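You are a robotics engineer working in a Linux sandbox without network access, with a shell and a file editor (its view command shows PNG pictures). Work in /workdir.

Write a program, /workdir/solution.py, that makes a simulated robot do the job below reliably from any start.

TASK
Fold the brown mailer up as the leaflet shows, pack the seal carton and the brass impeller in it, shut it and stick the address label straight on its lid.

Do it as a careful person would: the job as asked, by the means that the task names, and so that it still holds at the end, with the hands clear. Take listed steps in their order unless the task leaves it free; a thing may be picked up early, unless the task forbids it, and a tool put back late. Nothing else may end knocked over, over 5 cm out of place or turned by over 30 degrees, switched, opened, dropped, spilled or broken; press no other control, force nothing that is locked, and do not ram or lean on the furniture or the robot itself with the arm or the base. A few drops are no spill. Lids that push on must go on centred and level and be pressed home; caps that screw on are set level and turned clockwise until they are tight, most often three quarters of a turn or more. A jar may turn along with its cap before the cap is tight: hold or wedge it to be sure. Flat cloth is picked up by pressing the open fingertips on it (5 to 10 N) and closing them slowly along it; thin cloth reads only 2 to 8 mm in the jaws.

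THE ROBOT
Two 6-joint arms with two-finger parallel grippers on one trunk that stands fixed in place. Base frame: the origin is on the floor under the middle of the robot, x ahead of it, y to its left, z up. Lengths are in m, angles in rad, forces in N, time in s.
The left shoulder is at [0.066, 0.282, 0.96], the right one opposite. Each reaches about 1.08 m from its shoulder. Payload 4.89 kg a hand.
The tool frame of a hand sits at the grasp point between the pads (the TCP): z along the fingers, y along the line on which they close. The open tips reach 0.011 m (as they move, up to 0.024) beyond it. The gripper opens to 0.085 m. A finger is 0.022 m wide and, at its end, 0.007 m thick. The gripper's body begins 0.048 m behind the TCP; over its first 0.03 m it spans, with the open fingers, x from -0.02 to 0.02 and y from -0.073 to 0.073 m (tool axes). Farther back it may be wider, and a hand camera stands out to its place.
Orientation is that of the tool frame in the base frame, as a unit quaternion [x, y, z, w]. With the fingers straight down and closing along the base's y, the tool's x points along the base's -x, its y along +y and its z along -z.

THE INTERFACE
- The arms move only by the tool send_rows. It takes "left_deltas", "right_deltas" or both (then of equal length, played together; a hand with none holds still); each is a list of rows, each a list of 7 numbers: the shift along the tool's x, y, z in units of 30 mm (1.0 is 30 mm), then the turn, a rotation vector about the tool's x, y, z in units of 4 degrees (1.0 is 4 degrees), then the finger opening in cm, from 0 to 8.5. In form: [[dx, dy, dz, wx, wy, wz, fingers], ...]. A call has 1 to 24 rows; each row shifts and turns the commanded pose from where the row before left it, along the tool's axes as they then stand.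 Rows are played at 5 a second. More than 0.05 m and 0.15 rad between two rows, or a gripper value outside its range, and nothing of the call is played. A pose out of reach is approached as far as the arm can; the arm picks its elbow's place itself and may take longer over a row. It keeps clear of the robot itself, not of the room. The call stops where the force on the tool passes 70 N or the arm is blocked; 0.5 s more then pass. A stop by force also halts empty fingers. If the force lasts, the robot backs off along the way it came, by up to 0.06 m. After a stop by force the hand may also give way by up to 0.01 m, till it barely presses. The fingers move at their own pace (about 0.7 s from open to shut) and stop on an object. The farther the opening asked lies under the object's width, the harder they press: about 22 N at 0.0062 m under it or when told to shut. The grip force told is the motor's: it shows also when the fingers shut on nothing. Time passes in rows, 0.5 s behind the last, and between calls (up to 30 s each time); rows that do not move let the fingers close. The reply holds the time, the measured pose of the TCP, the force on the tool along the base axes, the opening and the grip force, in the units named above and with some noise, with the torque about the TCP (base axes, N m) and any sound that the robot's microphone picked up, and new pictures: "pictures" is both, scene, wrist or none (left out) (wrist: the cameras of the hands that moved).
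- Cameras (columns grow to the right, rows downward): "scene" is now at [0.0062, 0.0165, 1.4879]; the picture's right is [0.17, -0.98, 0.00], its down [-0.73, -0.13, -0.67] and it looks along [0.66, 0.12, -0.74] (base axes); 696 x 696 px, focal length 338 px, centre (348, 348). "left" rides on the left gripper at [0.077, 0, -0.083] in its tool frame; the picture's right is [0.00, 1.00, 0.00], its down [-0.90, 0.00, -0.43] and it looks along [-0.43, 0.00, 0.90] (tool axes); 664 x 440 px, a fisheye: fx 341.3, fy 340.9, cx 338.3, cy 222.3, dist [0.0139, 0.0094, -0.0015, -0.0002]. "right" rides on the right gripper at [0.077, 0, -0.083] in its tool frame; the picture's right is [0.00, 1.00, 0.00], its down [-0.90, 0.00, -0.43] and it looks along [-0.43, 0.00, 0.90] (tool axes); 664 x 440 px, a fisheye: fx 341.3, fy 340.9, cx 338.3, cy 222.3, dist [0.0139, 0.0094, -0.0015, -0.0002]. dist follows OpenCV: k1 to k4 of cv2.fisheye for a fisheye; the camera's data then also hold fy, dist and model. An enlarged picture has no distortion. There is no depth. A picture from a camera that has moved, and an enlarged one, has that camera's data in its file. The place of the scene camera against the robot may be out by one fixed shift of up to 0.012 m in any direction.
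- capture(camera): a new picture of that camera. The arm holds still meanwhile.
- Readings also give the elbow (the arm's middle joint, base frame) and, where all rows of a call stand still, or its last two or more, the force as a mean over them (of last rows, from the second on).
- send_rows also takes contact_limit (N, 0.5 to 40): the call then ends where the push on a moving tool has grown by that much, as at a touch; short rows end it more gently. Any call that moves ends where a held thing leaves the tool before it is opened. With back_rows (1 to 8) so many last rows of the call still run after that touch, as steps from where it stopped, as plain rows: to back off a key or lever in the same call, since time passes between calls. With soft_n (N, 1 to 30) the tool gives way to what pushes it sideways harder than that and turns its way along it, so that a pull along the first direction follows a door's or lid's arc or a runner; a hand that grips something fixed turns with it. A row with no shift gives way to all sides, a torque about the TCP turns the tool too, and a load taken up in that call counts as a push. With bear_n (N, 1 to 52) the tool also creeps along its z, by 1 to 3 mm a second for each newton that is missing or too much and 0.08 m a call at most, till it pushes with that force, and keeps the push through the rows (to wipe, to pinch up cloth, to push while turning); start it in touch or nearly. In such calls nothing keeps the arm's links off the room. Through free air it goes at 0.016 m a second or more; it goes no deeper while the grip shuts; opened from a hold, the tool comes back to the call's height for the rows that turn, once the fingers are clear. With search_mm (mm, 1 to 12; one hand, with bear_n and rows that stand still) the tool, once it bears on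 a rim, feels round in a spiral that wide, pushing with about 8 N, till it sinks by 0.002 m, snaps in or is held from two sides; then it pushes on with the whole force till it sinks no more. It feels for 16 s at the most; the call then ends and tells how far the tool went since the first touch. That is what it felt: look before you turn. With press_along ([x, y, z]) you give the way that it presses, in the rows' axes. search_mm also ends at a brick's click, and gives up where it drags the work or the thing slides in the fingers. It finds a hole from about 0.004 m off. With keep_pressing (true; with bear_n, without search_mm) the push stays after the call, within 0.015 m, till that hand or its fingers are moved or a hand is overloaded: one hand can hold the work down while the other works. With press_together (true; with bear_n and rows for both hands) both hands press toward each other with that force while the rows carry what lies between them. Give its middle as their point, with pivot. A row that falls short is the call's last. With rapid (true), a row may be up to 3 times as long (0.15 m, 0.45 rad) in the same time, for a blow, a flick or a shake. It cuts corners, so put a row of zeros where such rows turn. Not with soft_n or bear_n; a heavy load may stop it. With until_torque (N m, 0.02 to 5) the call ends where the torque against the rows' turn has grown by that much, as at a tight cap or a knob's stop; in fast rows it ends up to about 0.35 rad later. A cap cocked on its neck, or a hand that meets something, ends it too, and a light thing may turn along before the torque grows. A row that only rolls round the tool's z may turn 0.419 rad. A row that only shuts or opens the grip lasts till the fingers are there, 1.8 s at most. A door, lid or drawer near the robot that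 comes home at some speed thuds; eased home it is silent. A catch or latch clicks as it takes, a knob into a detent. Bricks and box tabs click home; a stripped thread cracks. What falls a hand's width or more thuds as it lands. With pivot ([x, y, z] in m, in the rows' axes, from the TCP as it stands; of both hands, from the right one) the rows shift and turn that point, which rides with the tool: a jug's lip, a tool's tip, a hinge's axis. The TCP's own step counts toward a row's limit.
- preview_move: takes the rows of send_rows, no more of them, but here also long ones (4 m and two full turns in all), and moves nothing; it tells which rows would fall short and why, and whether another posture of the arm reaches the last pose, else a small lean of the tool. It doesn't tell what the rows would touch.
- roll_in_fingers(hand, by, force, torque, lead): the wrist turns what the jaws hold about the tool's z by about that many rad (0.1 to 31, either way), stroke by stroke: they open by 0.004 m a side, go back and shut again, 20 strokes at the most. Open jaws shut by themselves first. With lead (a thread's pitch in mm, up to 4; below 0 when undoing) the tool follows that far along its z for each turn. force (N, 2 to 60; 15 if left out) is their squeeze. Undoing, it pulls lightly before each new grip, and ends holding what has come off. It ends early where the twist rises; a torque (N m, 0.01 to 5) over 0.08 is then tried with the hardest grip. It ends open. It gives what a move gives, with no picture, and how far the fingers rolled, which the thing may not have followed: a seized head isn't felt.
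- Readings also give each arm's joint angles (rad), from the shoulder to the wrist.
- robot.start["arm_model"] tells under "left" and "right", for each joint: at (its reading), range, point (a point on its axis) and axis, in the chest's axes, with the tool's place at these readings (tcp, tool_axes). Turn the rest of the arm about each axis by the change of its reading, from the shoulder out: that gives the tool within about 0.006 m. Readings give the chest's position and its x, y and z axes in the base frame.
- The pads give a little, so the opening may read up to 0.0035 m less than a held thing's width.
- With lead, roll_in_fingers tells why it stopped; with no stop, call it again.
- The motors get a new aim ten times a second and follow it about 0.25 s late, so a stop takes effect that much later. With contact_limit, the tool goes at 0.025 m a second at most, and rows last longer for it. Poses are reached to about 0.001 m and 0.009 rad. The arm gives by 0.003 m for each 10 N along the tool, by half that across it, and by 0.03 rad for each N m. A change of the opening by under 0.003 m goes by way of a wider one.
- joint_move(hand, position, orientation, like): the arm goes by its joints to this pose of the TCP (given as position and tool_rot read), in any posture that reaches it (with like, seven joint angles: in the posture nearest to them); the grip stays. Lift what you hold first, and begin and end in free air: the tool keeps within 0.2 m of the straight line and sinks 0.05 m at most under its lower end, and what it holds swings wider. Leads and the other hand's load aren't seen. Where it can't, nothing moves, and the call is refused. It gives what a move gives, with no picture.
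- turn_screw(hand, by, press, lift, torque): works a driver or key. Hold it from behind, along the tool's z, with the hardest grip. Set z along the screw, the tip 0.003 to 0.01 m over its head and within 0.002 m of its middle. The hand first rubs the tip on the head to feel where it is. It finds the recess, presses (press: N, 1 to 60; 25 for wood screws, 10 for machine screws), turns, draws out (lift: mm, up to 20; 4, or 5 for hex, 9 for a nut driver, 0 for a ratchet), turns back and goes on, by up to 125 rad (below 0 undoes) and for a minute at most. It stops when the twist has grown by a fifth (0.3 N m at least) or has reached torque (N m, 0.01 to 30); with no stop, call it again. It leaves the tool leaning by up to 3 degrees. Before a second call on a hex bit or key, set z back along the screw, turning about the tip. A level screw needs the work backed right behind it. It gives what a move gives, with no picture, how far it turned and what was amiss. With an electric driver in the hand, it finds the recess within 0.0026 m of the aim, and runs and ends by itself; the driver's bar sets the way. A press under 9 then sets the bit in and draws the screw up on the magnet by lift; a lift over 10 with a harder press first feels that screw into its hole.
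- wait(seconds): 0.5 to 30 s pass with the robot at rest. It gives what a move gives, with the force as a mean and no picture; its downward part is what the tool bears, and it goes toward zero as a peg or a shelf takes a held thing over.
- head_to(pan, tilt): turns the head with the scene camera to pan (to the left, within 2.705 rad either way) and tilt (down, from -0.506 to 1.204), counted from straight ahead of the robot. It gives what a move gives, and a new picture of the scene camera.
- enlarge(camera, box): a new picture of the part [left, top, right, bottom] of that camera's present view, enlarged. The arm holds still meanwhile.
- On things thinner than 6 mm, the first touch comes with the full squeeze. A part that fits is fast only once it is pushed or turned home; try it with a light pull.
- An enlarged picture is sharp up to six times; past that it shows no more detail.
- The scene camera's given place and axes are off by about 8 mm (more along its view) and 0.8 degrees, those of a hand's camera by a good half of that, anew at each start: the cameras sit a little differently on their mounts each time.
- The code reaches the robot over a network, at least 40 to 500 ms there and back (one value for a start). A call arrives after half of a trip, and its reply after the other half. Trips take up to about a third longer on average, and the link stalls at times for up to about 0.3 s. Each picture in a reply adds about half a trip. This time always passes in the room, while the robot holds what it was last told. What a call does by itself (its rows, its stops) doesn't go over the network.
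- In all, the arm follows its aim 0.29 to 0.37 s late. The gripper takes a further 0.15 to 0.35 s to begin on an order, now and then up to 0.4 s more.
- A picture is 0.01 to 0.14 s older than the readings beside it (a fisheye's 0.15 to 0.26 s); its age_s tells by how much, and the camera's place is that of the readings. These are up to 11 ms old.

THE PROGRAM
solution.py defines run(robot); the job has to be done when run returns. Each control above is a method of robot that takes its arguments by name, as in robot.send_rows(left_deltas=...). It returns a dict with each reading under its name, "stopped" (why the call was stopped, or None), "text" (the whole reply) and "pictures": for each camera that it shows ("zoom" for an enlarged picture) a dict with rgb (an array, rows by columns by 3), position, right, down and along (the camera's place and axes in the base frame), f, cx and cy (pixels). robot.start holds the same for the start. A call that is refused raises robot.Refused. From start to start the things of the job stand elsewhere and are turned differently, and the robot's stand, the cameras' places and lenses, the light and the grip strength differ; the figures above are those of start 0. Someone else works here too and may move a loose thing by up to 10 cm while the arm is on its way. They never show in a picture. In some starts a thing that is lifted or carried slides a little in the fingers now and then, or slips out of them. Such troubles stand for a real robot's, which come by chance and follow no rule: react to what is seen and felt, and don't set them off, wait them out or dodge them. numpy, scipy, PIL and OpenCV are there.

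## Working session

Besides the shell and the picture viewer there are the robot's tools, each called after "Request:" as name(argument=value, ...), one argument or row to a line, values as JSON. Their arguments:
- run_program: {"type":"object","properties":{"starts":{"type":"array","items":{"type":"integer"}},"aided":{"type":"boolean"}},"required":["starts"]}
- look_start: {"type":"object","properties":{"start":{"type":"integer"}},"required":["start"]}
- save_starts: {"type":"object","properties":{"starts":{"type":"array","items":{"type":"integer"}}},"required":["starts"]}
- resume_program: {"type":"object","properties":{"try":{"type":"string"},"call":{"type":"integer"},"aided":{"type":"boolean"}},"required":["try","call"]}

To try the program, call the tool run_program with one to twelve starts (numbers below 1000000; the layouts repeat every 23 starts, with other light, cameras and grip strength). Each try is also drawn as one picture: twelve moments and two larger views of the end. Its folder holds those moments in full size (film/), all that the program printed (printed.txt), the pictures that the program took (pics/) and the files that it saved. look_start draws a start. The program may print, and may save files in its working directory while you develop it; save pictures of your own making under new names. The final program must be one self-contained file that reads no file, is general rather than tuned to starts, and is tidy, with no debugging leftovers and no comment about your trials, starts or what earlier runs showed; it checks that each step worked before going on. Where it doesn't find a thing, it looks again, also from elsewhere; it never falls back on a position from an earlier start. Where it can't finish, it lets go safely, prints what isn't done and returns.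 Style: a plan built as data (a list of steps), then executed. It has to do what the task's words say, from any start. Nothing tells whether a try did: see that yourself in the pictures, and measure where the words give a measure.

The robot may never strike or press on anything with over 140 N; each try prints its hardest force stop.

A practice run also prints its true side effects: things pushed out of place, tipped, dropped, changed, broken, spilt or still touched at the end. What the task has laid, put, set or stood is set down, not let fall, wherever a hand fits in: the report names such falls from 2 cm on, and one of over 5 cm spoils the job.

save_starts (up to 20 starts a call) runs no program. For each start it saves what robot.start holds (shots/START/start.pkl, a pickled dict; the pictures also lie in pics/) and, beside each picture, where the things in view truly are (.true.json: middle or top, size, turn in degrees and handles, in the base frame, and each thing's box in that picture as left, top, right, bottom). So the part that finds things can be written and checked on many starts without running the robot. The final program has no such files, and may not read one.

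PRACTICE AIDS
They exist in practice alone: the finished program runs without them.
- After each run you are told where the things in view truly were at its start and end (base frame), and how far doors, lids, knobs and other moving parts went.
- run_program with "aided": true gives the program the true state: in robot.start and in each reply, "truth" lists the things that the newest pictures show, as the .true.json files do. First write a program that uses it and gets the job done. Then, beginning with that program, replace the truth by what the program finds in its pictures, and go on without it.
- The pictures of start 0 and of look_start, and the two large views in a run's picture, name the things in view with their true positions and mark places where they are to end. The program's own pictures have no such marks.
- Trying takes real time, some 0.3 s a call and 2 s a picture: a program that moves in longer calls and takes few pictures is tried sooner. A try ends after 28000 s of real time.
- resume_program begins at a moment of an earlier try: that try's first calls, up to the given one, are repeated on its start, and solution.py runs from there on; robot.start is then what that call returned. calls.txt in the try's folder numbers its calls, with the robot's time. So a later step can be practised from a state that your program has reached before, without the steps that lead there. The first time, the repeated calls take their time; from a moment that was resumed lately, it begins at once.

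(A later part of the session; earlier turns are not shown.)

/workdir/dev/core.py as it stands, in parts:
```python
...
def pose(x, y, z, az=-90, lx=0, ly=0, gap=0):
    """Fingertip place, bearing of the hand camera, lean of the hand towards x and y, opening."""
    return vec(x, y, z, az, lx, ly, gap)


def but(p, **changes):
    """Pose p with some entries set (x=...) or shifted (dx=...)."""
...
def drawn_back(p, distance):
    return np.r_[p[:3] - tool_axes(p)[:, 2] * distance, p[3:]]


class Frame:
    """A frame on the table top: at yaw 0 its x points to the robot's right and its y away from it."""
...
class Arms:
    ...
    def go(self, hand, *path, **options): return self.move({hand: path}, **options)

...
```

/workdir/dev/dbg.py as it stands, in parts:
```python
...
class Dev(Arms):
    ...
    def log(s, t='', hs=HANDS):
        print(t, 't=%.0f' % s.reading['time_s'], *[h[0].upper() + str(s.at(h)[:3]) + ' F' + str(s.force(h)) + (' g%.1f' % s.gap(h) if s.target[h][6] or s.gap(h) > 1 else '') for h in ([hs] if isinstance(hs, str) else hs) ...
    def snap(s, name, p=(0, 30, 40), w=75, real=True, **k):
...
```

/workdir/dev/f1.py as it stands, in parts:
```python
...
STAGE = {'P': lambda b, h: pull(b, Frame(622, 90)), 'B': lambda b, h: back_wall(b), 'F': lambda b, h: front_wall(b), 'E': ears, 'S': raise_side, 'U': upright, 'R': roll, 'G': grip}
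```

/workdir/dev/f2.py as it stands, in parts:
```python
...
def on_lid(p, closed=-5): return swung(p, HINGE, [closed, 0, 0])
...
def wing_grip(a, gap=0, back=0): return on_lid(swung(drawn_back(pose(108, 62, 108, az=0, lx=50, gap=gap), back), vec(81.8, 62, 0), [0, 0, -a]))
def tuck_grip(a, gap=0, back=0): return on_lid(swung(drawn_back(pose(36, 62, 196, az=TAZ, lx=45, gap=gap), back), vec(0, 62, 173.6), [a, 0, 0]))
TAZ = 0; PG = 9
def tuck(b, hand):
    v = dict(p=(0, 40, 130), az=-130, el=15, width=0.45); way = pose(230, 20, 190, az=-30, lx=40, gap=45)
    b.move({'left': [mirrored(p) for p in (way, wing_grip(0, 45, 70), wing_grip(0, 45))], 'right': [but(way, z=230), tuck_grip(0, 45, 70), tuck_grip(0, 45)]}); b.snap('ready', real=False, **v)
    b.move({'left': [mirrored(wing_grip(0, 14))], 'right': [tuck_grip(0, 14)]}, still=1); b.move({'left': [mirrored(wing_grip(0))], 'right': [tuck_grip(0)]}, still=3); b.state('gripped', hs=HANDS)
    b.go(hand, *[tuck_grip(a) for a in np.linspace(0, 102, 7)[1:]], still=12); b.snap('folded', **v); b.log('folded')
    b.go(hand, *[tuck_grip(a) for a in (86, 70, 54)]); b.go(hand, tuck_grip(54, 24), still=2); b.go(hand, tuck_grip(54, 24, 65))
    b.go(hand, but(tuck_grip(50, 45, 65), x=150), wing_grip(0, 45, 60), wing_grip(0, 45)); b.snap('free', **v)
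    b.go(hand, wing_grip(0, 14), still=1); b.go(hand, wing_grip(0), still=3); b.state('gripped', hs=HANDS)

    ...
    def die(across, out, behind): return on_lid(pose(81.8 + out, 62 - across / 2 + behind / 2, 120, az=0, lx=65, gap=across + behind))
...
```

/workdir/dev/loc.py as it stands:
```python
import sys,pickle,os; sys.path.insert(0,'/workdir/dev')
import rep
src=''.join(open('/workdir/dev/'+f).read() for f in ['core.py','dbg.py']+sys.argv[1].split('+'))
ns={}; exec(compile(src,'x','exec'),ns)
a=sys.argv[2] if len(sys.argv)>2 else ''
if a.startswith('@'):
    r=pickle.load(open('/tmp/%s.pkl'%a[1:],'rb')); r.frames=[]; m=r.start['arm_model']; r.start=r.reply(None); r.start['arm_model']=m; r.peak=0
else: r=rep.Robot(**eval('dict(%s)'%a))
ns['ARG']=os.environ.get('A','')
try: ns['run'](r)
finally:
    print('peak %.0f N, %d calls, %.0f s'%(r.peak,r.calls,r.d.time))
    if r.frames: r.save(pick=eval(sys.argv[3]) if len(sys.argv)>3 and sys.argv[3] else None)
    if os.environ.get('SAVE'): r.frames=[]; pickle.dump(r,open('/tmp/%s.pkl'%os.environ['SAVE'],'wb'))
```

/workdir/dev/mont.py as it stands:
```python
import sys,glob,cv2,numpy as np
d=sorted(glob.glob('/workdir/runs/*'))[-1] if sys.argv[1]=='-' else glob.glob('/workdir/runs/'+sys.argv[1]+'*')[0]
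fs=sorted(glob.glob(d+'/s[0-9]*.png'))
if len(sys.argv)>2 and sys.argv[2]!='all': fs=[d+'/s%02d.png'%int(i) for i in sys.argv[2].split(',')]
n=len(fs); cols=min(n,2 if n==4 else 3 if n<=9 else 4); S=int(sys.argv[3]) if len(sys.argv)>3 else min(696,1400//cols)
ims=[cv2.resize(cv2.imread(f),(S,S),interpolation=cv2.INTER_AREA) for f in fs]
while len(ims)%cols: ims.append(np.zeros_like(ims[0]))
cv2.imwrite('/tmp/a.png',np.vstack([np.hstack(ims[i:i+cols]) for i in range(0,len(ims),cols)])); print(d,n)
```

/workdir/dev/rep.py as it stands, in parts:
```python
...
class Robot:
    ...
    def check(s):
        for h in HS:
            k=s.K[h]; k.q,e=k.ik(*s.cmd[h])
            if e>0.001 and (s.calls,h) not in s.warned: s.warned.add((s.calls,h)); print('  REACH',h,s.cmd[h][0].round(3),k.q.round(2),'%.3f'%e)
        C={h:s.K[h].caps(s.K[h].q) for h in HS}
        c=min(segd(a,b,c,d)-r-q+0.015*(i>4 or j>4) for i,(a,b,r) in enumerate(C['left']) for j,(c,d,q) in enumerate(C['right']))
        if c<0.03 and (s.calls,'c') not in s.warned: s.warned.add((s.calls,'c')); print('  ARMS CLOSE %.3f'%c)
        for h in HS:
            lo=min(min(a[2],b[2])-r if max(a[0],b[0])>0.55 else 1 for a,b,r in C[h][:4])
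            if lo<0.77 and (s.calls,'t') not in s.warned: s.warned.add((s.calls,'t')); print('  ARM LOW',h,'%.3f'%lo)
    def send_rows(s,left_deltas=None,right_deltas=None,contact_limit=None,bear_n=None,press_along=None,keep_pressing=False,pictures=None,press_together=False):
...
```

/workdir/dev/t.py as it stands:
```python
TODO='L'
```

```bash
cd /workdir/dev; sed -n '125,128p' ../runs/029_start0/calls.txt; cat >> f2.py <<'EOF'

def peek(b, hand):
    hand = 'left'; box = b.frame; b.frame = Frame(857, 378, -76 + 90)
    for i, p in enumerate((pose(0, -110, 125, az=-90, ly=-45, gap=40), pose(-110, -50, 110, az=0, lx=-60, gap=40))):
        b.go(hand, but(p, dz=60), p); im = b.robot.capture(camera='left')['pictures']['left']['rgb']; cv2.imwrite('peek%d.png' % i, im[:, :, ::-1])
    b.go(hand, but(p, dz=60)); b.snap('feeder', p=(0, 0, 60), w=35); b.frame = box; b.snap('box')
STAGE['A'] = peek
EOF
echo "TODO='THWLA'" > t.py; cd ..; cat dev/core.py dev/dbg.py dev/f1.py dev/f2.py dev/t.py > solution.py; cd dev; A=A python3 loc.py f1.py+f2.py+t.py @s6 2>&1 | tail -3
```

```text
125 250.7 s enlarge
126 252.2 s send_rows
127 254.5 s send_rows
128 254.6 s enlarge
  File "x", line 356, in run
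  File "x", line 448, in peek
AttributeError: 'Robot' object has no attribute 'capture'
```

Request:
resume_program(
  try="029_start0",
  call=127,
  aided=true,
)

```text
start 0: the program crashed; ended at 268 s after 6 calls; force stops 0; side effects: ml box flap is still touched; ml box left dust is still touched; pressed on green bench with the arm or base; picture: runs/031_start0/film.png
truly, at the start (base frame, m): brown mailer middle [0.724, 0.101, 0.741], turned -103.0 degrees; seal carton middle [0.834, -0.19, 0.749], turned -50.0 degrees; brown mailer inside top [0.728, 0.1, 0.743], turned -103.0 degrees; brass impeller middle [0.728, -0.191, 0.749], turned 21.0 degrees; address label middle [0.857, 0.378, 0.815], turned -76.0 degrees; brown mailer left front ear middle [0.666, 0.233, 0.741], turned to -0.0 degrees (shut 90.0, open 0.0); brown mailer left inner wall middle [0.769, 0.29, 0.741], turned to 0.0 degrees (shut 90.0, open 0.0); brown mailer left wall top middle [0.761, 0.257, 0.741], turned to 0.0 degrees (shut 90.0, open 0.0); brown mailer left outer wall middle [0.753, 0.223, 0.741], turned to -0.0 degrees (shut 90.0, open 0.0); brown mailer front wall middle [0.639, 0.122, 0.741], turned to 0.0 degrees (shut 90.0, open 0.0); label feeder middle [0.891, 0.387, 0.777], turned -76.0 degrees; brown mailer left back ear middle [0.835, 0.193, 0.741], turned to 0.0 degrees (shut 90.0, open 0.0); brown mailer right inner wall middle [0.679, -0.088, 0.741], turned to 0.0 degrees (shut 90.0, open 0.0); brown mailer right wall top middle [0.687, -0.054, 0.741], turned to 0.0 degrees (shut 90.0, open 0.0); brown mailer right front ear middle [0.613, 0.009, 0.741], turned to -0.0 degrees (shut 90.0, open 0.0); brown mailer right outer wall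 middle [0.695, -0.02, 0.741], turned to -0.0 degrees (shut 90.0, open 0.0)
truly, at the end (base frame, m): brown mailer middle [0.681, 0.094, 0.747], turned -88.0 degrees; seal carton middle [0.681, 0.131, 0.756], turned 0.0 degrees; brown mailer inside top [0.684, 0.094, 0.748], turned -88.0 degrees; brass impeller middle [0.682, 0.069, 0.758], turned 22.0 degrees; address label middle [0.857, 0.378, 0.815], turned -76.0 degrees; brown mailer left lid wing middle [0.742, 0.206, 0.862], turned to -0.5 degrees (shut 90.0, open 0.0); brown mailer tuck flap middle [0.721, 0.102, 0.918], turned to 98.6 degrees (shut 90.0, open 0.0); brown mailer right lid wing middle [0.747, -0.004, 0.87], turned to 1.2 degrees (shut 90.0, open 0.0); brown mailer lid middle [0.745, 0.101, 0.866], turned to -0.6 degrees (shut 90.0, open 0.0); brown mailer left wall top middle [0.676, 0.187, 0.806], turned to 93.0 degrees (shut 90.0, open 0.0); brown mailer left back ear middle [0.711, 0.187, 0.776], turned to 89.5 degrees (shut 90.0, open 0.0); brown mailer right wall top middle [0.681, 0.007, 0.813], turned to 89.0 degrees (shut 90.0, open 0.0); brown mailer left outer wall middle [0.677, 0.189, 0.775], turned to 89.6 degrees (shut 90.0, open 0.0); brown mailer left inner wall middle [0.677, 0.182, 0.775], turned to 86.4 degrees (shut 90.0, open 0.0); brown mailer right back ear middle [0.716, 0.006, 0.783], turned to 89.5 degrees (shut 90.0, open 0.0); brown mailer right inner wall middle [0.682, 0.009, 0.782], turned to 90.3 degrees (shut 90.0, open 0.0)
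truly, parts that move: brown mailer left front ear turns from 90 (shut) to 0 (open) degrees: -0 at the start, -0 to -0 on the way, -0 at the end; brown mailer left inner wall turns from 90 (shut) to 0 (open) degrees: 0 at the start, 0 to 86.4 on the way, 86.4 at the end; brown mailer left wall top turns from 90 (shut) to 0 (open) degrees: 0 at the start, 0 to 93 on the way, 93 at the end; brown mailer left outer wall turns from 90 (shut) to 0 (open) degrees: -0 at the start, -0 to 89.6 on the way, 89.6 at the end; brown mailer front wall turns from 90 (shut) to 0 (open) degrees: 0 at the start, 0 to 89.9 on the way, 89.9 at the end; brown mailer left back ear turns from 90 (shut) to 0 (open) degrees: 0 at the start, 0 to 89.5 on the way, 89.5 at the end; brown mailer right inner wall turns from 90 (shut) to 0 (open) degrees: 0 at the start, 0 to 90.3 on the way, 90.3 at the end; brown mailer right wall top turns from 90 (shut) to 0 (open) degrees: 0 at the start, 0 to 89 on the way, 89 at the end
  c1 t255 #1 start @[-9. 55.  1.] 1/0 FW=90 LIW=86 LOW=90 LWT=93 RBE=90 RIW=90 ROW=90 RWT=89
  c4 t263 gripped @[-1.  0.  1.] 0/0 BW=85 LIW=86 L[-107.6   65.9  108.5] F[-0.3  0.2 -0.2] g2.9 R[ 36.2  73.4 196. ] F[0.8 0.7 0.1] g2.6
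  !! the right forearm leant on something, up to 187 N | hardest press of base, trunk or arm so far: 180 N | stops so far: 1 | stopped in row 20 (right hand): the arm was blocked (forearm on something outside); the commanded pose is now the measured one
Traceback (most recent call last):
  File "solution.py", line 356, in run
    b.formed = c.upper() in 'KIHWTDLA'; STAGE[c.upper()](b, h)
                                        ~~~~~~~~~~~~~~~~^^^^^^
  File "solution.py", line 399, in tuck
    b.go(hand, *[tuck_grip(a) for a in np.linspace(0, 102, 7)[1:]], still=12); b.snap('folded', **v); b.log('folded')
    ~~~~^^^^^^^^^^^^^^^^^^^^^^^^^^^^^^^^^^^^^^^^^^^^^^^^^^^^^^^^^^^^^^^^^^^^^
  File "solution.py", line 174, in go
    def go(self, hand, *path, **options): return self.move({hand: path}, **options)
                                                 ~~~~~~~~~^^^^^^^^^^^^^^^^^^^^^^^^^
  File "solution.py", line 140, in move
    stopped = self.send(**rows, **options)['stopped']
              ~~~~~~~~~^^^^^^^^^^^^^^^^^^^
  File "solution.py", line 206, in send
    if s.bad > getattr(s, 'allow', 0): raise Failed('blocked')
                                       ^^^^^^^^^^^^^^^^^^^^^^^
<run_path>.Failed: blocked
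```

```bash
cd /workdir/dev; python3 - <<'EOF'
s=open('f2.py').read()
s=s.replace("np.linspace(0, 102, 7)[1:]], still=12)","np.linspace(0, 82, 6)[1:]], still=5)").replace("(86, 70, 54)]); b.go(hand, tuck_grip(54, 24), still=2); b.go(hand, tuck_grip(54, 24, 65))","(62, 43)]); b.go(hand, tuck_grip(43, 24), still=2); b.go(hand, tuck_grip(43, 24, 65))")
a=s.index("    b.go(hand, but(tuck_grip(50, 45, 65)"); b_=s.index("    b.go(hand, wing_grip(0, 14), still=1)")
s=s[:a]+'''    def die(across, up, behind): return on_lid(pose(15, 62 - across / 2 + behind / 2, 173.6 + up, az=TAZ, lx=45, gap=across + behind))
    b.go(hand, but(die(22, 66, 16), dx=45), die(22, 52, 16), die(29, 25, 9), die(32, 6, 6), die(32, -6, 2), step=15, still=2); b.snap('120', **v)
    b.go(hand, die(32, 6, 6), die(30, 30, 12), step=15); b.go(hand, but(die(30, 30, 12), x=140), wing_grip(0, 45, 60), wing_grip(0, 45)); b.snap('free', **v)
'''+s[b_:]
s=s.replace("b.go(hand, but(p, dz=60), p); im","b.go(hand, but(p, dz=60), p)\n        if not b.local: im")
open('f2.py','w').write(s)
s=open('rep.py').read()
s=s.replace("if max(a[0],b[0])>0.55 else 1","if max(a[0],b[0])>0.50 else 1").replace("if lo<0.77 and","if lo<0.80 and")
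open('rep.py','w').write(s)
EOF
V=1 A=THW SAVE=s5 python3 loc.py f1.py+f2.py+t.py @s4 | cut -c1-150; V=1 A=LA SAVE=s6 python3 loc.py f1.py+f2.py+t.py @s5 | cut -c1-150;cd ..; cat dev/core.py dev/dbg.py dev/f1.py dev/f2.py dev/t.py > solution.py
```

```text
  c0 t235 #1 start @[ 1. 58.  1.] -1/0 BW=83 FW=88 LBE=89 LFE=90 LIW=89 LOW=89 LWT=89 RBE=89 RFE=90 RIW=89 ROW=89 RWT=89 | 
  c1 t238 #2 ready @[ 0. -0.  1.] -0/0 BW=83 | 
  c3 t241 gripped @[-0. -1.  1.] 0/0 BW=84 L[-107.1   65.7  107. ] F[-0.9  0.1  0.2] g2.8 R[ 35.2  73.4 194.6] F[1.  0.3 0.2] g2.8 | knuckleL>LLW:1 kn
  c4 t246 #3 folded @[-0. -1.  1.] -0/0 BW=84 TF=81 | knuckleL>LLW:2 knuckleR>TF:2 linkL>LLW:2 linkR>TF:2 padL>LLW padR>TF
folded t=246 L[-107.    65.7  107. ] F[-0.5 -0.7  0.4] g2.8 R[ 35.3  49.9 178.1] F[1.1 1.5 4.3] g2.8 
  c8 t254 #4 120 @[-0. -1.  1.] -0/0 BW=84 TF=111 | knuckleL>LLW:2 knuckleR>TF:2 linkL>LLW:2 linkR>TF:2 padL>LLW padR>TF padR>lid:1
  c10 t258 #5 free @[-0. -1.  1.] -0/0 BW=84 TF=63 | knuckleL>LLW:2 linkL>LLW:2 padL>LLW padR>TF padR>lid:1
  c12 t260 gripped @[ 0. -1.  1.] -0/0 BW=84 TF=63 L[-106.4   65.8  107. ] F[2.3 0.5 0.7] g2.8 R[107.   65.7 107.2] F[-4.2 -0.3  0.9] g2.8 | knuckleL>
  c13 t264 #6 swung @[-0. -2.  1.] -1/0 BW=84 FW=87 RLW=104 TF=63 | knuckleL>LLW:2 knuckleR>RLW:2 linkL>LLW:2 linkR>RLW:2 padL>LLW padR>RLW
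swung t=264 L[-106.5   65.7  107. ] F[1.8 0.  0.8] g2.8 R[ 75.8  39.7 109.3] F[-0.9 -0.1 -0.2] g2.9 
  c15 t271 #7 swung @[ 0. -3.  2.] 0/0 BW=84 FW=87 LLW=105 RLW=54 TF=63 | knuckleL>LLW:2 knuckleR>RLW:2 linkL>LLW:2 linkR>RLW:2 padL>LLW padR>RLW
swung t=271 L[-75.1  39.7 109.2] F[ 0.7 -0.1  0.4] g2.9 R[ 96.9  43.8 109.1] F[-1.2  0.2 -1.2] g2.9 
  c18 t276 #8 free @[ 0. -3.  1.] -0/0 BW=84 FW=87 LLW=54 RLW=54 TF=63 | knuckleL>LLW:2 knuckleR>RLW:2 linkL>LLW:2 linkR>RLW:2 padL>LLW padR>RLW
  c19 t278 #9 ready @[ 0. -3.  1.] -0/0 BW=84 FW=87 LLW=54 RLW=54 TF=63 | 
  c20 t281 #10 130 @[ 0. -2.  1.] 0/0 BW=83 FW=86 LLW=141 RLW=142 TF=62 | knuckleL>LLW:3 knuckleL>lid:2 knuckleR>RLW:3 knuckleR>lid:2 linkL>LLW:4 link
  c22 t284 #11 pinched @[ 1. -4.  1.] 0/0 BW=83 FW=86 LLW=168 RLW=169 TF=62 | knuckleL>LLW:2 knuckleL>lid:1 knuckleR>RLW:2 knuckleR>lid:1 linkL>LLW:3 
  c22 t284 pinched @[ 1. -4.  1.] 0/0 BW=83 FW=86 LLW=168 RLW=169 TF=62 L[-51.   63.1 119.4] F[-1.2 -0.5 -0.3] g10.3 R[ 50.9  63.8 119.5] F[ 1.2 -0.7 
  c23 t286 #12 free @[ 1. -2.  1.] 0/0 BW=83 FW=86 LLW=101 RLW=102 TF=62 | knuckleL>LLW:1 knuckleL>lid:1 knuckleR>RLW:1 knuckleR>lid:1 linkL>LLW:2 lin
peak 9 N, 118 calls, 287 s
  c0 t287 #1 start @[ 2. 56.  1.] -1/0 BW=83 FW=86 LBE=89 LFE=90 LIW=89 LLW=101 LOW=89 LWT=89 RBE=89 RFE=90 RIW=89 RLW=102 ROW=89 RWT=89 TF=62 | 
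  c3 t292 top @[-0. -0.  1.] -0/0 BW=83 FW=86 LLW=101 RLW=102 TF=62 L[-98.1  -0.   64.2] F[ 0.6  0.  16.4] | padL>LIW:3 padL>LOW:1 padL>LWT
  c4 t294 #2 ready @[-0. -0.  1.] -0/0 BW=83 FW=86 LLW=101 RLW=102 TF=62 | padL>LIW:3 padL>LOW:1 padL>LWT padR>TF:3 padR>lid:3
  c5 t296 #3 44 @[ 0. -0.  1.] -0/0 FW=83 LLW=101 Lid=43 RLW=101 TF=61 | padL>LIW:3 padL>LOW:1 padL>LWT padR>TF:1 padR>lid
  c6 t299 #4 52 @[0. 0. 1.] 0/0 FW=83 LLW=101 Lid=58 RLW=101 TF=114 | padL>LIW:3 padL>LOW:1 padL>LWT padR>TF padR>lid
52 t=299 L[-98.4   0.   64. ] F[-1.1 -0.1 15.5] R[ 19.5 -20.5 104.3] F[ 0.  -4.   3.1] g41.1 
  c7 t300 #5 66 @[0. 0. 1.] 0/0 FW=83 LLW=101 Lid=67 RLW=101 TF=106 | padL>LIW:3 padL>LOW:1 padL>LWT padR>TF padR>lid
66 t=300 L[-98.5   0.   63.9] F[-1.2  0.2 15.7] R[ 19.6 -29.4  87.4] F[-0.2 -1.7  2.8] g42.1 
  c8 t302 #6 85 @[0. 0. 1.] 0/0 FW=83 LLW=100 Lid=85 RLW=101 TF=92 | padL>LIW:3 padL>LOW:1 padL>LWT padR>TF padR>lid
  c9 t303 90 @[0. 0. 1.] 0/0 FW=83 LLW=100 Lid=91 RLW=101 TF=88 R[ 19.7 -41.   71. ] F[0.1 1.4 2. ] g40.3 | padL>LIW:3 padL>LOW:1 padL>LWT padR>lid
  c10 t305 94 @[0. 0. 1.] 0/0 FW=83 LLW=100 Lid=93 RLW=101 TF=86 R[ 19.7 -40.8  68.8] F[ 0.  -0.2 13.4] g39.9 | padL>LIW:3 padL>LOW:1 padL>LWT padR>li
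  c10 t305 #7 shut @[0. 0. 1.] 0/0 FW=83 LLW=100 Lid=93 RLW=101 TF=86 | 
  c12 t310 eased @[0. 0. 1.] 0/0 FW=83 LLW=100 Lid=93 RLW=101 TF=86 R[ 19.7 -41.3  78.8] F[ 0.1 -0.   0.2] g40.0 | padL>LIW:3 padL>LOW:1 padL>LWT padR
  c14 t315 #8 end @[0. 0. 1.] 0/0 FW=83 LLW=100 Lid=93 RLW=101 TF=86 | padL>LIW:3 padL>LOW:1 padL>LWT
  c17 t324 #9 feeder @[ 238. -244.    1.] -15/0 FW=83 LLW=100 Lid=93 RLW=101 TF=87 | 
  c17 t324 #10 box @[0. 0. 1.] 0/0 FW=83 LLW=100 Lid=93 RLW=101 TF=87 | 
peak 16 N, 133 calls, 324 s
```

Request:
resume_program(
  try="029_start0",
  call=127,
  aided=true,
)

```text
start 0: the program ran to its end; ended at 355 s after 61 calls; force stops 0; side effects: none; picture: runs/032_start0/film.png
truly, at the start (base frame, m): brown mailer middle [0.724, 0.101, 0.741], turned -103.0 degrees; seal carton middle [0.834, -0.19, 0.749], turned -50.0 degrees; brown mailer inside top [0.728, 0.1, 0.743], turned -103.0 degrees; brass impeller middle [0.728, -0.191, 0.749], turned 21.0 degrees; address label middle [0.857, 0.378, 0.815], turned -76.0 degrees; brown mailer left front ear middle [0.666, 0.233, 0.741], turned to -0.0 degrees (shut 90.0, open 0.0); brown mailer left inner wall middle [0.769, 0.29, 0.741], turned to 0.0 degrees (shut 90.0, open 0.0); brown mailer left wall top middle [0.761, 0.257, 0.741], turned to 0.0 degrees (shut 90.0, open 0.0); brown mailer left outer wall middle [0.753, 0.223, 0.741], turned to -0.0 degrees (shut 90.0, open 0.0); brown mailer front wall middle [0.639, 0.122, 0.741], turned to 0.0 degrees (shut 90.0, open 0.0); label feeder middle [0.891, 0.387, 0.777], turned -76.0 degrees; brown mailer left back ear middle [0.835, 0.193, 0.741], turned to 0.0 degrees (shut 90.0, open 0.0); brown mailer right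 inner wall middle [0.679, -0.088, 0.741], turned to 0.0 degrees (shut 90.0, open 0.0); brown mailer right wall top middle [0.687, -0.054, 0.741], turned to 0.0 degrees (shut 90.0, open 0.0); brown mailer right front ear middle [0.613, 0.009, 0.741], turned to -0.0 degrees (shut 90.0, open 0.0); brown mailer right outer wall middle [0.695, -0.02, 0.741], turned to -0.0 degrees (shut 90.0, open 0.0)
truly, at the end (base frame, m): brown mailer middle [0.677, 0.105, 0.741], turned -89.0 degrees; address label middle [0.857, 0.378, 0.815], turned -76.0 degrees; brown mailer right wall top middle [0.678, 0.014, 0.805], turned to 88.8 degrees (shut 90.0, open 0.0); brown mailer right front ear middle [0.646, 0.014, 0.772], turned to 89.5 degrees (shut 90.0, open 0.0); brown mailer right outer wall middle [0.678, 0.011, 0.773], turned to 89.6 degrees (shut 90.0, open 0.0); brown mailer right lid wing middle [0.678, 0.024, 0.779], turned to 92.4 degrees (shut 90.0, open 0.0); brown mailer right inner wall middle [0.678, 0.018, 0.774], turned to 90.6 degrees (shut 90.0, open 0.0); label feeder middle [0.891, 0.387, 0.777], turned -76.0 degrees; brown mailer lid middle [0.677, 0.105, 0.802], turned to 91.2 degrees (shut 90.0, open 0.0); brown mailer front wall middle [0.62, 0.104, 0.773], turned to 89.1 degrees (shut 90.0, open 0.0); brown mailer tuck flap middle [0.623, 0.104, 0.772], turned to 88.4 degrees (shut 90.0, open 0.0); brown mailer back wall middle [0.733, 0.105, 0.773], turned to 91.2 degrees (shut 90.0, open 0.0); brown mailer left wall top middle [0.676, 0.195, 0.804], turned to 92.9 degrees (shut 90.0, open 0.0); brown mailer left lid wing middle [0.677, 0.185, 0.779], turned to 94.1 degrees (shut 90.0, open 0.0); brown mailer left inner wall middle [0.676, 0.191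, 0.773], turned to 86.5 degrees (shut 90.0, open 0.0); brown mailer left outer wall middle [0.676, 0.198, 0.773], turned to 89.6 degrees (shut 90.0, open 0.0)
truly, parts that move: brown mailer left front ear turns from 90 (shut) to 0 (open) degrees: -0 at the start, -0 to 89.9 on the way, 89.5 at the end; brown mailer left inner wall turns from 90 (shut) to 0 (open) degrees: 0 at the start, 0 to 86.5 on the way, 86.5 at the end; brown mailer left wall top turns from 90 (shut) to 0 (open) degrees: 0 at the start, 0 to 93 on the way, 92.9 at the end; brown mailer left outer wall turns from 90 (shut) to 0 (open) degrees: -0 at the start, -0 to 90.3 on the way, 89.6 at the end; brown mailer front wall turns from 90 (shut) to 0 (open) degrees: 0 at the start, 0 to 89.7 on the way, 89.1 at the end; brown mailer left back ear turns from 90 (shut) to 0 (open) degrees: 0 at the start, 0 to 89.9 on the way, 89.5 at the end; brown mailer right inner wall turns from 90 (shut) to 0 (open) degrees: 0 at the start, 0 to 90.6 on the way, 90.6 at the end; brown mailer right wall top turns from 90 (shut) to 0 (open) degrees: 0 at the start, 0 to 89 on the way, 88.8 at the end
4.1 196.2] F[1.9 0.2 0.2] g3.0
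  c6 t267 #2 folded @[-1.  1.  1.] 0/0 BW=85 LIW=86 TF=81
folded t=267 L[-108.6   66.6  107.6] F[-2.1  1.5  0.1] g2.7 R[ 36.7  50.7 179. ] F[ 2.5 -0.7  2.1] g3.1 
  c11 t277 #3 120 @[0. 0. 1.] 0/0 BW=85 LIW=86 TF=112
  c14 t281 #4 free @[0. 0. 1.] 0/0 LIW=86
  c16 t284 gripped @[-0. -1.  2.] 0/0 LIW=86 L[-108.    65.8  107.7] F[-0.3  0.3  0.4] g2.7 R[108.5  65.1 107.2] F[ 0.5 -0.3 -0.2] g2.5
  c18 t288 #5 swung @[0. 0. 2.] 0/0 RLW=105 TF=60
swung t=288 L[-107.8   66.   107.8] F[ 0.3 -0.   0.1] g2.7 R[ 75.1  39.5 109.9] F[-0.2  1.   2.7] g2.5 
  c21 t295 #6 swung @[ 1. -0.  1.] 0/0 LIW=86 LLW=105 RLW=55 TF=60
swung t=295 L[-74.8  40.2 110.3] F[-3.2  0.4  2. ] g3.1 R[ 97.9  44.6 109.6] F[ 2.4 -0.2 -1.1] g3.0 
  c25 t301 #7 free @[-1.  0.  1.] 0/0 LIW=86 LLW=54 RLW=54 TF=60
  c28 t306 #8 130 @[-4.  1.  1.] 0/0 LIW=86 LLW=144 RLW=136 TF=59
  c30 t310 pinched @[-6. -2.  2.] -1/0 BW=85 LIW=86 LLW=172 RLW=172 TF=59 L[-50.7  64.4 119.7] F[ 0.9 -1.6  1.9] g8.5 R[ 51.8  63.3 119.4] F[-1.   1.1  0.1] g6.7
  c32 t313 #9 free @[-6.  0.  1.] 0/0 LIW=86 LLW=94 RLW=92
  c34 t317 top @[-6.  0.  1.] 0/0 BW=85 LIW=86 LLW=94 RLW=92 TF=59 L[-97.7   0.1  66. ] F[ 0.2 -3.3 12.9]
  c37 t321 #10 44 @[-6.  0.  1.] 0/0 LIW=86 LLW=94 Lid=41 RLW=92 TF=59
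  c39 t324 #11 52 @[-6.  0.  1.] 0/0 LIW=86 LLW=94 Lid=49 RLW=92 TF=114
52 t=324 L[-97.8   0.6  65.9] F[-0.6 -1.3 15.7] R[ 20.1 -20.9 105. ] F[-1.5 -1.9  2.5] g40.9 
  c41 t326 #12 66 @[-6.  0.  1.] 0/0 LIW=86 LLW=95 Lid=62 RLW=92 TF=112
66 t=326 L[-97.8   0.6  65.9] F[-0.  -0.6 15.2] R[ 19.2 -27.9  87.9] F[-0.9 -2.4  1.8] g41.6 
  !! stopped in row 5 (right hand): the held thing left the tool; the commanded pose is now the measured one
  c44 t329 #13 85 @[-6.  0.  1.] 0/0 LIW=86 LLW=106 Lid=81 RLW=92 TF=97
  c45 t331 90 @[-6.  0.  1.] 0/0 LIW=86 LLW=94 Lid=89 RLW=92 TF=91 R[ 20.5 -39.   72.4] F[-1.3  0.5  2.8] g40.3
  c46 t332 94 @[-6.  0.  1.] 0/0 LIW=86 LLW=94 Lid=91 RLW=92 TF=88 R[ 20.3 -38.   69. ] F[-0.1  1.1  5.6] g40.3
  c47 t334 97 @[-6.  0.  1.] 0/0 LIW=86 LLW=94 Lid=91 RLW=92 TF=88 R[ 20.2 -36.5  67.3] F[-0.5  3.7  9.6] g41.6
  c48 t334 #14 shut @[-6.  0.  1.] 0/0 LIW=86 LLW=94 Lid=91 RLW=92 TF=88
  c50 t339 eased @[-6.  0.  1.] 0/0 LIW=86 LLW=94 Lid=91 RLW=92 TF=88 R[ 20.9 -39.5  77. ] F[ 0.2 -0.7  0. ] g40.2
  c53 t345 #15 end @[-6.  0.  1.] 0/0 LIW=86 LLW=94 RLW=92
  c57 t355 #16 feeder @[ 221. -241.    1.] -13/0 Lid=91 RLW=92 TF=88
  c58 t355 #17 box @[-6.  0.  1.] 0/0 Lid=91 RLW=92 TF=88
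```

```bash
cd /workdir; python3 - <<'EOF'
import cv2,numpy as np
d='runs/032_start0/'
a=[cv2.resize(cv2.imread(d+f),(664,664)) for f in ('s16.png','s17.png')]
b=[cv2.imread(d+'peek%d.png'%i) for i in (0,1)]
cv2.imwrite('/tmp/a.png',np.vstack([np.hstack(a),np.hstack(b)]))
EOF
tail -4 runs/032_start0/calls.txt
```

```text
185 353.8 s capture
186 355.0 s send_rows
187 355.1 s enlarge
188 355.3 s enlarge
```

View /tmp/a.png

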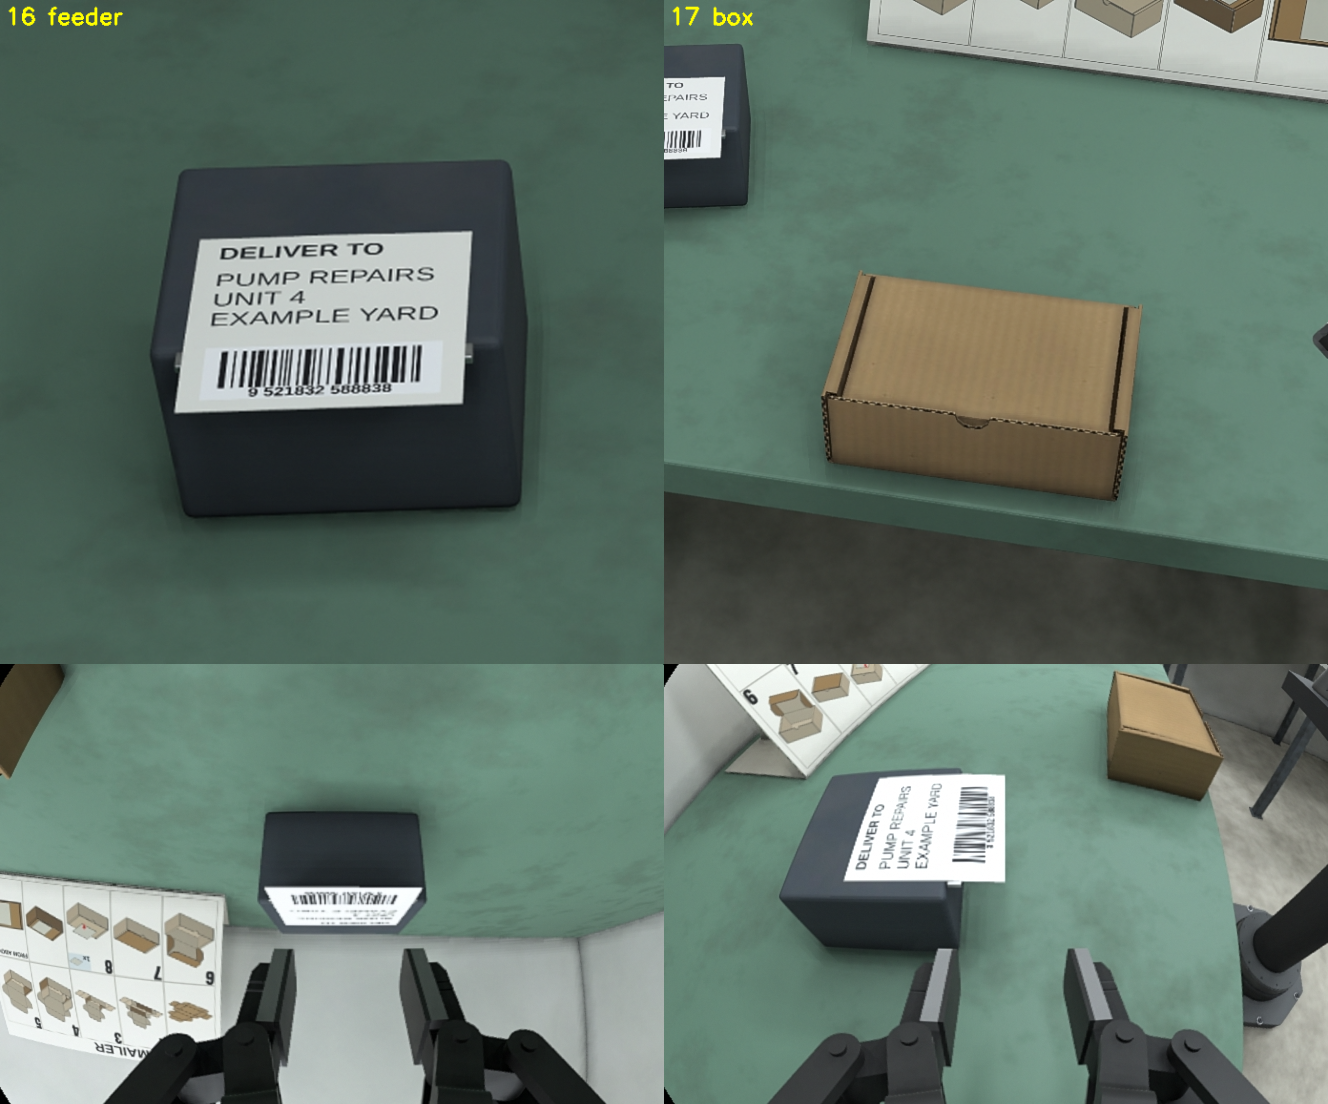

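```bash
cd /workdir; ls runs/002_start0/pics runs/003_start0/pics runs/004_start0/pics | head -60; ls runs/002_start0 runs/003_start0
```

```text
runs/002_start0/pics:
000_left.json
000_left.png
000_right.json
000_right.png
000_scene.json
000_scene.png
001_zoom.json
001_zoom.png
002_zoom.json
002_zoom.png
003_zoom.json
003_zoom.png
004_zoom.json
004_zoom.png
005_zoom.json
005_zoom.png
006_zoom.json
006_zoom.png

runs/003_start0/pics:
000_left.json
000_left.png
000_right.json
000_right.png
000_scene.json
000_scene.png
002_left.json
002_left.png

runs/004_start0/pics:
000_left.json
000_left.png
000_right.json
000_right.png
000_scene.json
000_scene.png
002_left.json
002_left.png
003_zoom.json
003_zoom.png
005_left.json
005_left.png
008_left.json
008_left.png
010_left.json
010_left.png
015_scene.json
015_scene.png
016_scene.json
016_scene.png
017_zoom.json
017_zoom.png
018_scene.json
018_scene.png
019_zoom.json
019_zoom.png
022_scene.json
022_scene.png
023_zoom.json
runs/002_start0:
blank.png
calls.txt
film
film.png
l1.png
l2.png
l3.png
l4.png
leaf.png
pics
printed.txt
solution.py

runs/003_start0:
calls.txt
film
film.png
pics
printed.txt
solution.py
```

```bash
cd /workdir; python3 - <<'EOF'
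import cv2,numpy as np
d='runs/002_start0/'
print([cv2.imread(d+f).shape for f in ('l1.png','l2.png','l3.png','l4.png','leaf.png')])
cv2.imwrite('/tmp/a.png',np.hstack([cv2.imread(d+f) for f in ('leaf.png','l4.png')]))
EOF
```

```text
[(696, 696, 3), (696, 696, 3), (696, 696, 3), (696, 696, 3), (696, 696, 3)]
```

View /tmp/a.png

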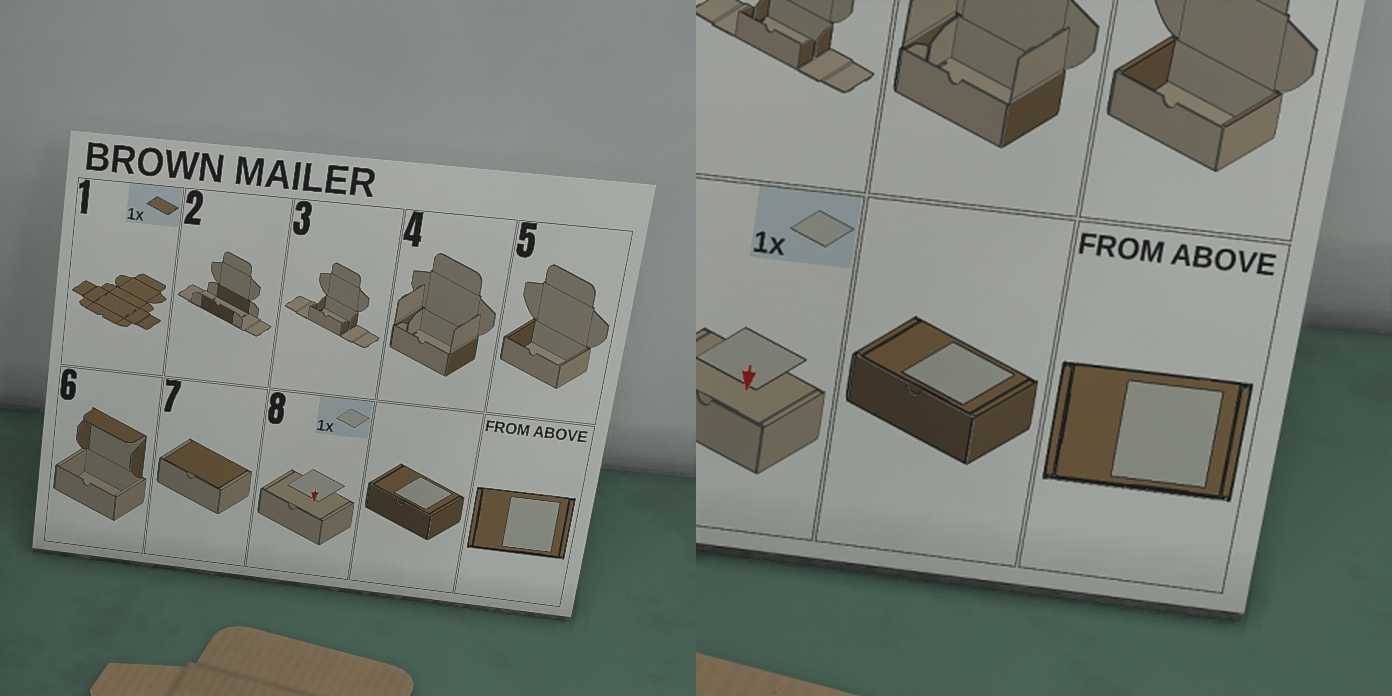

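```bash
cd /workdir/dev; cat > f3.py <<'EOF'

def side_view(b, name):
    b.n += 1
    if b.local: return
    im = b.robot.enlarge(camera='right', box=[218, 90, 458, 330])['pictures']['zoom']['rgb'][:, :, ::-1].copy(); cv2.putText(im, '%d %s' % (b.n, name), (5, 25), 0, 0.8, (0, 255, 255), 2); cv2.imwrite('s%02d.png' % b.n, im)

def label(b, hand):
    hand = 'left'; box = b.frame; b.go('right', pose(215, 0, 70, az=-180, lx=68, gap=85)); b.frame = Frame(857, 378, -76 + 90)
    g = pose(0, -33, 75, az=LAZ, ly=-60, gap=34); v = dict(p=(0, 0, 80), w=35)
    b.go(hand, but(drawn_back(g, 70), dz=30), drawn_back(g, 40)); b.go(hand, g, step=15, still=1); b.snap('ready', **v)
    g = but(g, gap=0); b.go(hand, but(g, gap=8), still=1); b.go(hand, g, still=4); b.snap('shut', **v); b.log('shut', hand)
    for dy, dz in ((1, 12), (5, 28), (12, 48), (12, 75)):
        b.go(hand, but(g, dy=dy, dz=dz), step=8); b.log('up %d' % dz, hand)
        if dz in (28, 75): b.snap('up', **v)
    b.frame = box; p = but(g, x=19.5, y=-22, z=150); v = dict(p=(0, 0, 80), w=45)
    b.go(hand, but(p, x=-100), p, still=2); side_view(b, 'over'); b.snap('over', **v)
    print([t for t in b.reading['truth'] if 'address' in t['name']])
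STAGE['A'] = label; LAZ = -180
EOF
echo "TODO='A'" > t.py; cd ..; cat dev/core.py dev/dbg.py dev/f1.py dev/f2.py dev/f3.py dev/t.py > solution.py; cd dev; A=A python3 loc.py f1.py+f2.py+f3.py+t.py @s6 2>&1 | cut -c1-150
```

```text
  c0 t324 #1 start @[ 2. 56.  1.] -1/0 BW=90 FW=83 LBE=90 LFE=90 LIW=89 LLW=100 LOW=89 LWT=89 Lid=93 RBE=90 RFE=90 RIW=89 RLW=101 ROW=89 RWT=89 TF=87
  c4 t338 #2 ready @[ 238. -244.    1.] -15/0 FW=83 LLW=99 Lid=92 RLW=100 TF=87
  c6 t341 #3 shut @[ 238. -244.    1.] -15/0 FW=83 LLW=99 Lid=92 RLW=100 TF=87
shut t=341 L[ -0.3 -32.9  74.6] F[-0.   0.1 -0.1] 
up 12 t=342 L[ -0.3 -32.8  86.4] F[ 0.  -0.1  0.1] 
up 28 t=343 L[ -0.  -29.  102.4] F[ 0.1 -0.1  0.2] 
  c8 t343 #4 up @[ 238. -244.    1.] -15/0 FW=83 LLW=99 Lid=92 RLW=100 TF=87
up 48 t=344 L[ -0.  -22.  122.4] F[0.  0.1 0. ] 
up 75 t=346 L[ -0.  -21.9 149.4] F[ 0.1 -0.1  0.3] 
  c10 t346 #5 up @[ 238. -244.    1.] -15/0 FW=83 LLW=99 Lid=92 RLW=100 TF=87
  c11 t349 #7 over @[-0.  0.  1.] 0/0 FW=83 LLW=99 Lid=92 RLW=100 TF=87
[]
peak 8 N, 144 calls, 349 s
```

Request:
resume_program(
  try="032_start0",
  call=188,
  aided=true,
)

```text
start 0: the program ran to its end; ended at 382 s after 20 calls; force stops 0; side effects: none; picture: runs/033_start0/film.png
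truly, at the start (base frame, m): brown mailer middle [0.724, 0.101, 0.741], turned -103.0 degrees; seal carton middle [0.834, -0.19, 0.749], turned -50.0 degrees; brown mailer inside top [0.728, 0.1, 0.743], turned -103.0 degrees; brass impeller middle [0.728, -0.191, 0.749], turned 21.0 degrees; address label middle [0.857, 0.378, 0.815], turned -76.0 degrees; brown mailer left front ear middle [0.666, 0.233, 0.741], turned to -0.0 degrees (shut 90.0, open 0.0); brown mailer left inner wall middle [0.769, 0.29, 0.741], turned to 0.0 degrees (shut 90.0, open 0.0); brown mailer left wall top middle [0.761, 0.257, 0.741], turned to 0.0 degrees (shut 90.0, open 0.0); brown mailer left outer wall middle [0.753, 0.223, 0.741], turned to -0.0 degrees (shut 90.0, open 0.0); brown mailer front wall middle [0.639, 0.122, 0.741], turned to 0.0 degrees (shut 90.0, open 0.0); label feeder middle [0.891, 0.387, 0.777], turned -76.0 degrees; brown mailer left back ear middle [0.835, 0.193, 0.741], turned to 0.0 degrees (shut 90.0, open 0.0); brown mailer right inner wall middle [0.679, -0.088, 0.741], turned to 0.0 degrees (shut 90.0, open 0.0); brown mailer right wall top middle [0.687, -0.054, 0.741], turned to 0.0 degrees (shut 90.0, open 0.0); brown mailer right front ear middle [0.613, 0.009, 0.741], turned to -0.0 degrees (shut 90.0, open 0.0); brown mailer right outer wall middle [0.695, -0.02, 0.741], turned to -0.0 degrees (shut 90.0, open 0.0)
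truly, at the end (base frame, m): brown mailer middle [0.677, 0.081, 0.741], turned -98.0 degrees; seal carton middle [0.681, 0.118, 0.752], turned -9.0 degrees; brass impeller middle [0.67, 0.057, 0.752], turned 12.0 degrees; address label middle [0.765, 0.312, 0.815], turned -55.0 degrees; brown mailer tuck flap middle [0.618, 0.09, 0.861], turned to 55.8 degrees (shut 90.0, open 0.0); brown mailer lid middle [0.688, 0.08, 0.837], turned to 51.9 degrees (shut 90.0, open 0.0); brown mailer right wall top middle [0.664, -0.008, 0.805], turned to 88.7 degrees (shut 90.0, open 0.0); brown mailer right outer wall middle [0.664, -0.011, 0.773], turned to 89.6 degrees (shut 90.0, open 0.0); brown mailer right lid wing middle [0.663, 0.002, 0.819], turned to 94.5 degrees (shut 90.0, open 0.0); brown mailer right inner wall middle [0.665, -0.004, 0.774], turned to 90.6 degrees (shut 90.0, open 0.0); brown mailer left lid wing middle [0.685, 0.161, 0.819], turned to 95.1 degrees (shut 90.0, open 0.0); brown mailer right front ear middle [0.633, -0.003, 0.772], turned to 89.5 degrees (shut 90.0, open 0.0); brown mailer front wall middle [0.621, 0.089, 0.773], turned to 89.6 degrees (shut 90.0, open 0.0); brown mailer left wall top middle [0.689, 0.171, 0.804], turned to 92.9 degrees (shut 90.0, open 0.0); brown mailer back wall middle [0.732, 0.074, 0.773], turned to 91.2 degrees (shut 90.0, open 0.0); brown mailer left outer wall middle [0.69, 0.174, 0.773], turned to 89.6 degrees (shut 90.0, open 0.0)
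truly, parts that move: brown mailer left front ear turns from 90 (shut) to 0 (open) degrees: -0 at the start, -0 to 89.7 on the way, 89.5 at the end; brown mailer left inner wall turns from 90 (shut) to 0 (open) degrees: 0 at the start, 0 to 86.4 on the way, 86.4 at the end; brown mailer left wall top turns from 90 (shut) to 0 (open) degrees: 0 at the start, 0 to 93 on the way, 92.9 at the end; brown mailer left outer wall turns from 90 (shut) to 0 (open) degrees: -0 at the start, -0 to 90.2 on the way, 89.6 at the end; brown mailer front wall turns from 90 (shut) to 0 (open) degrees: 0 at the start, 0 to 89.7 on the way, 89.6 at the end; brown mailer left back ear turns from 90 (shut) to 0 (open) degrees: 0 at the start, 0 to 89.7 on the way, 89.5 at the end; brown mailer right inner wall turns from 90 (shut) to 0 (open) degrees: 0 at the start, 0 to 90.6 on the way, 90.6 at the end; brown mailer right wall top turns from 90 (shut) to 0 (open) degrees: 0 at the start, 0 to 89 on the way, 88.7 at the end
  c1 t354 #1 start @[-15.  53.   1.] -3/0 BW=91 FW=90 LLW=95 LWT=93 Lid=81 RFE=90 RIW=91 RLW=95 ROW=90 RWT=89 TF=56
  c6 t368 #2 ready @[ 245. -247.    1.] -22/0 Lid=52 RLW=94 TF=56
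  c9 t372 #3 shut @[ 245. -247.    1.] -22/0 Lid=52 RLW=94 TF=56
shut t=372 L[ -0.7 -32.7  79.4] F[-0.3  1.2  9.4] g2.7 
up 12 t=373 L[ -0.2 -30.6  83.8] F[ 1.9  8.4 -4.2] 
up 28 t=374 L[ -2.  -28.3  93.8] F[  0.4   5.2 -15. ] g2.4 
  c12 t374 #4 up @[ 245. -247.    1.] -22/0 Lid=52 RLW=94 TF=56
up 48 t=376 L[ -0.5 -21.6 115.5] F[ -0.2   4.7 -15.8] g3.6 
up 75 t=377 L[ -0.6 -21.7 142. ] F[  0.8   1.5 -16.4] g3.9 
  c15 t377 #5 up @[ 245. -247.    1.] -22/0 Lid=52 RLW=94 TF=56
  !! stopped in row 5 (left hand): the held thing left the tool; the commanded pose is now the measured one
  c18 t382 #7 over @[24.  3.  1.] -5/0 LLW=95 Lid=52 RLW=94 TF=56
[{'name': 'address label', 'centre': [0.765, 0.312, 0.815], 'size': [0.095, 0.095, 0.0], 'yaw': -55.0, 'tilt': 0, 'foot_top_z': [0.814, 0.816]}]
```

```bash
cd /workdir; python3 dev/mont.py - all 560; cat runs/033_start0/calls.txt | tail -22
```

```text
/workdir/runs/033_start0 7
187 354.1 s enlarge
188 354.3 s enlarge
189 354.5 s capture
190 354.6 s enlarge
191 360.0 s send_rows
192 365.8 s send_rows
193 366.9 s send_rows
194 368.4 s send_rows
195 368.5 s enlarge
196 369.7 s send_rows
197 371.6 s send_rows
198 371.8 s enlarge
199 373.0 s send_rows
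200 374.3 s send_rows
201 374.4 s enlarge
202 375.8 s send_rows
203 377.3 s send_rows
204 377.4 s enlarge
205 379.0 s send_rows
206 381.5 s send_rows
207 381.6 s enlarge
208 381.7 s enlarge
```

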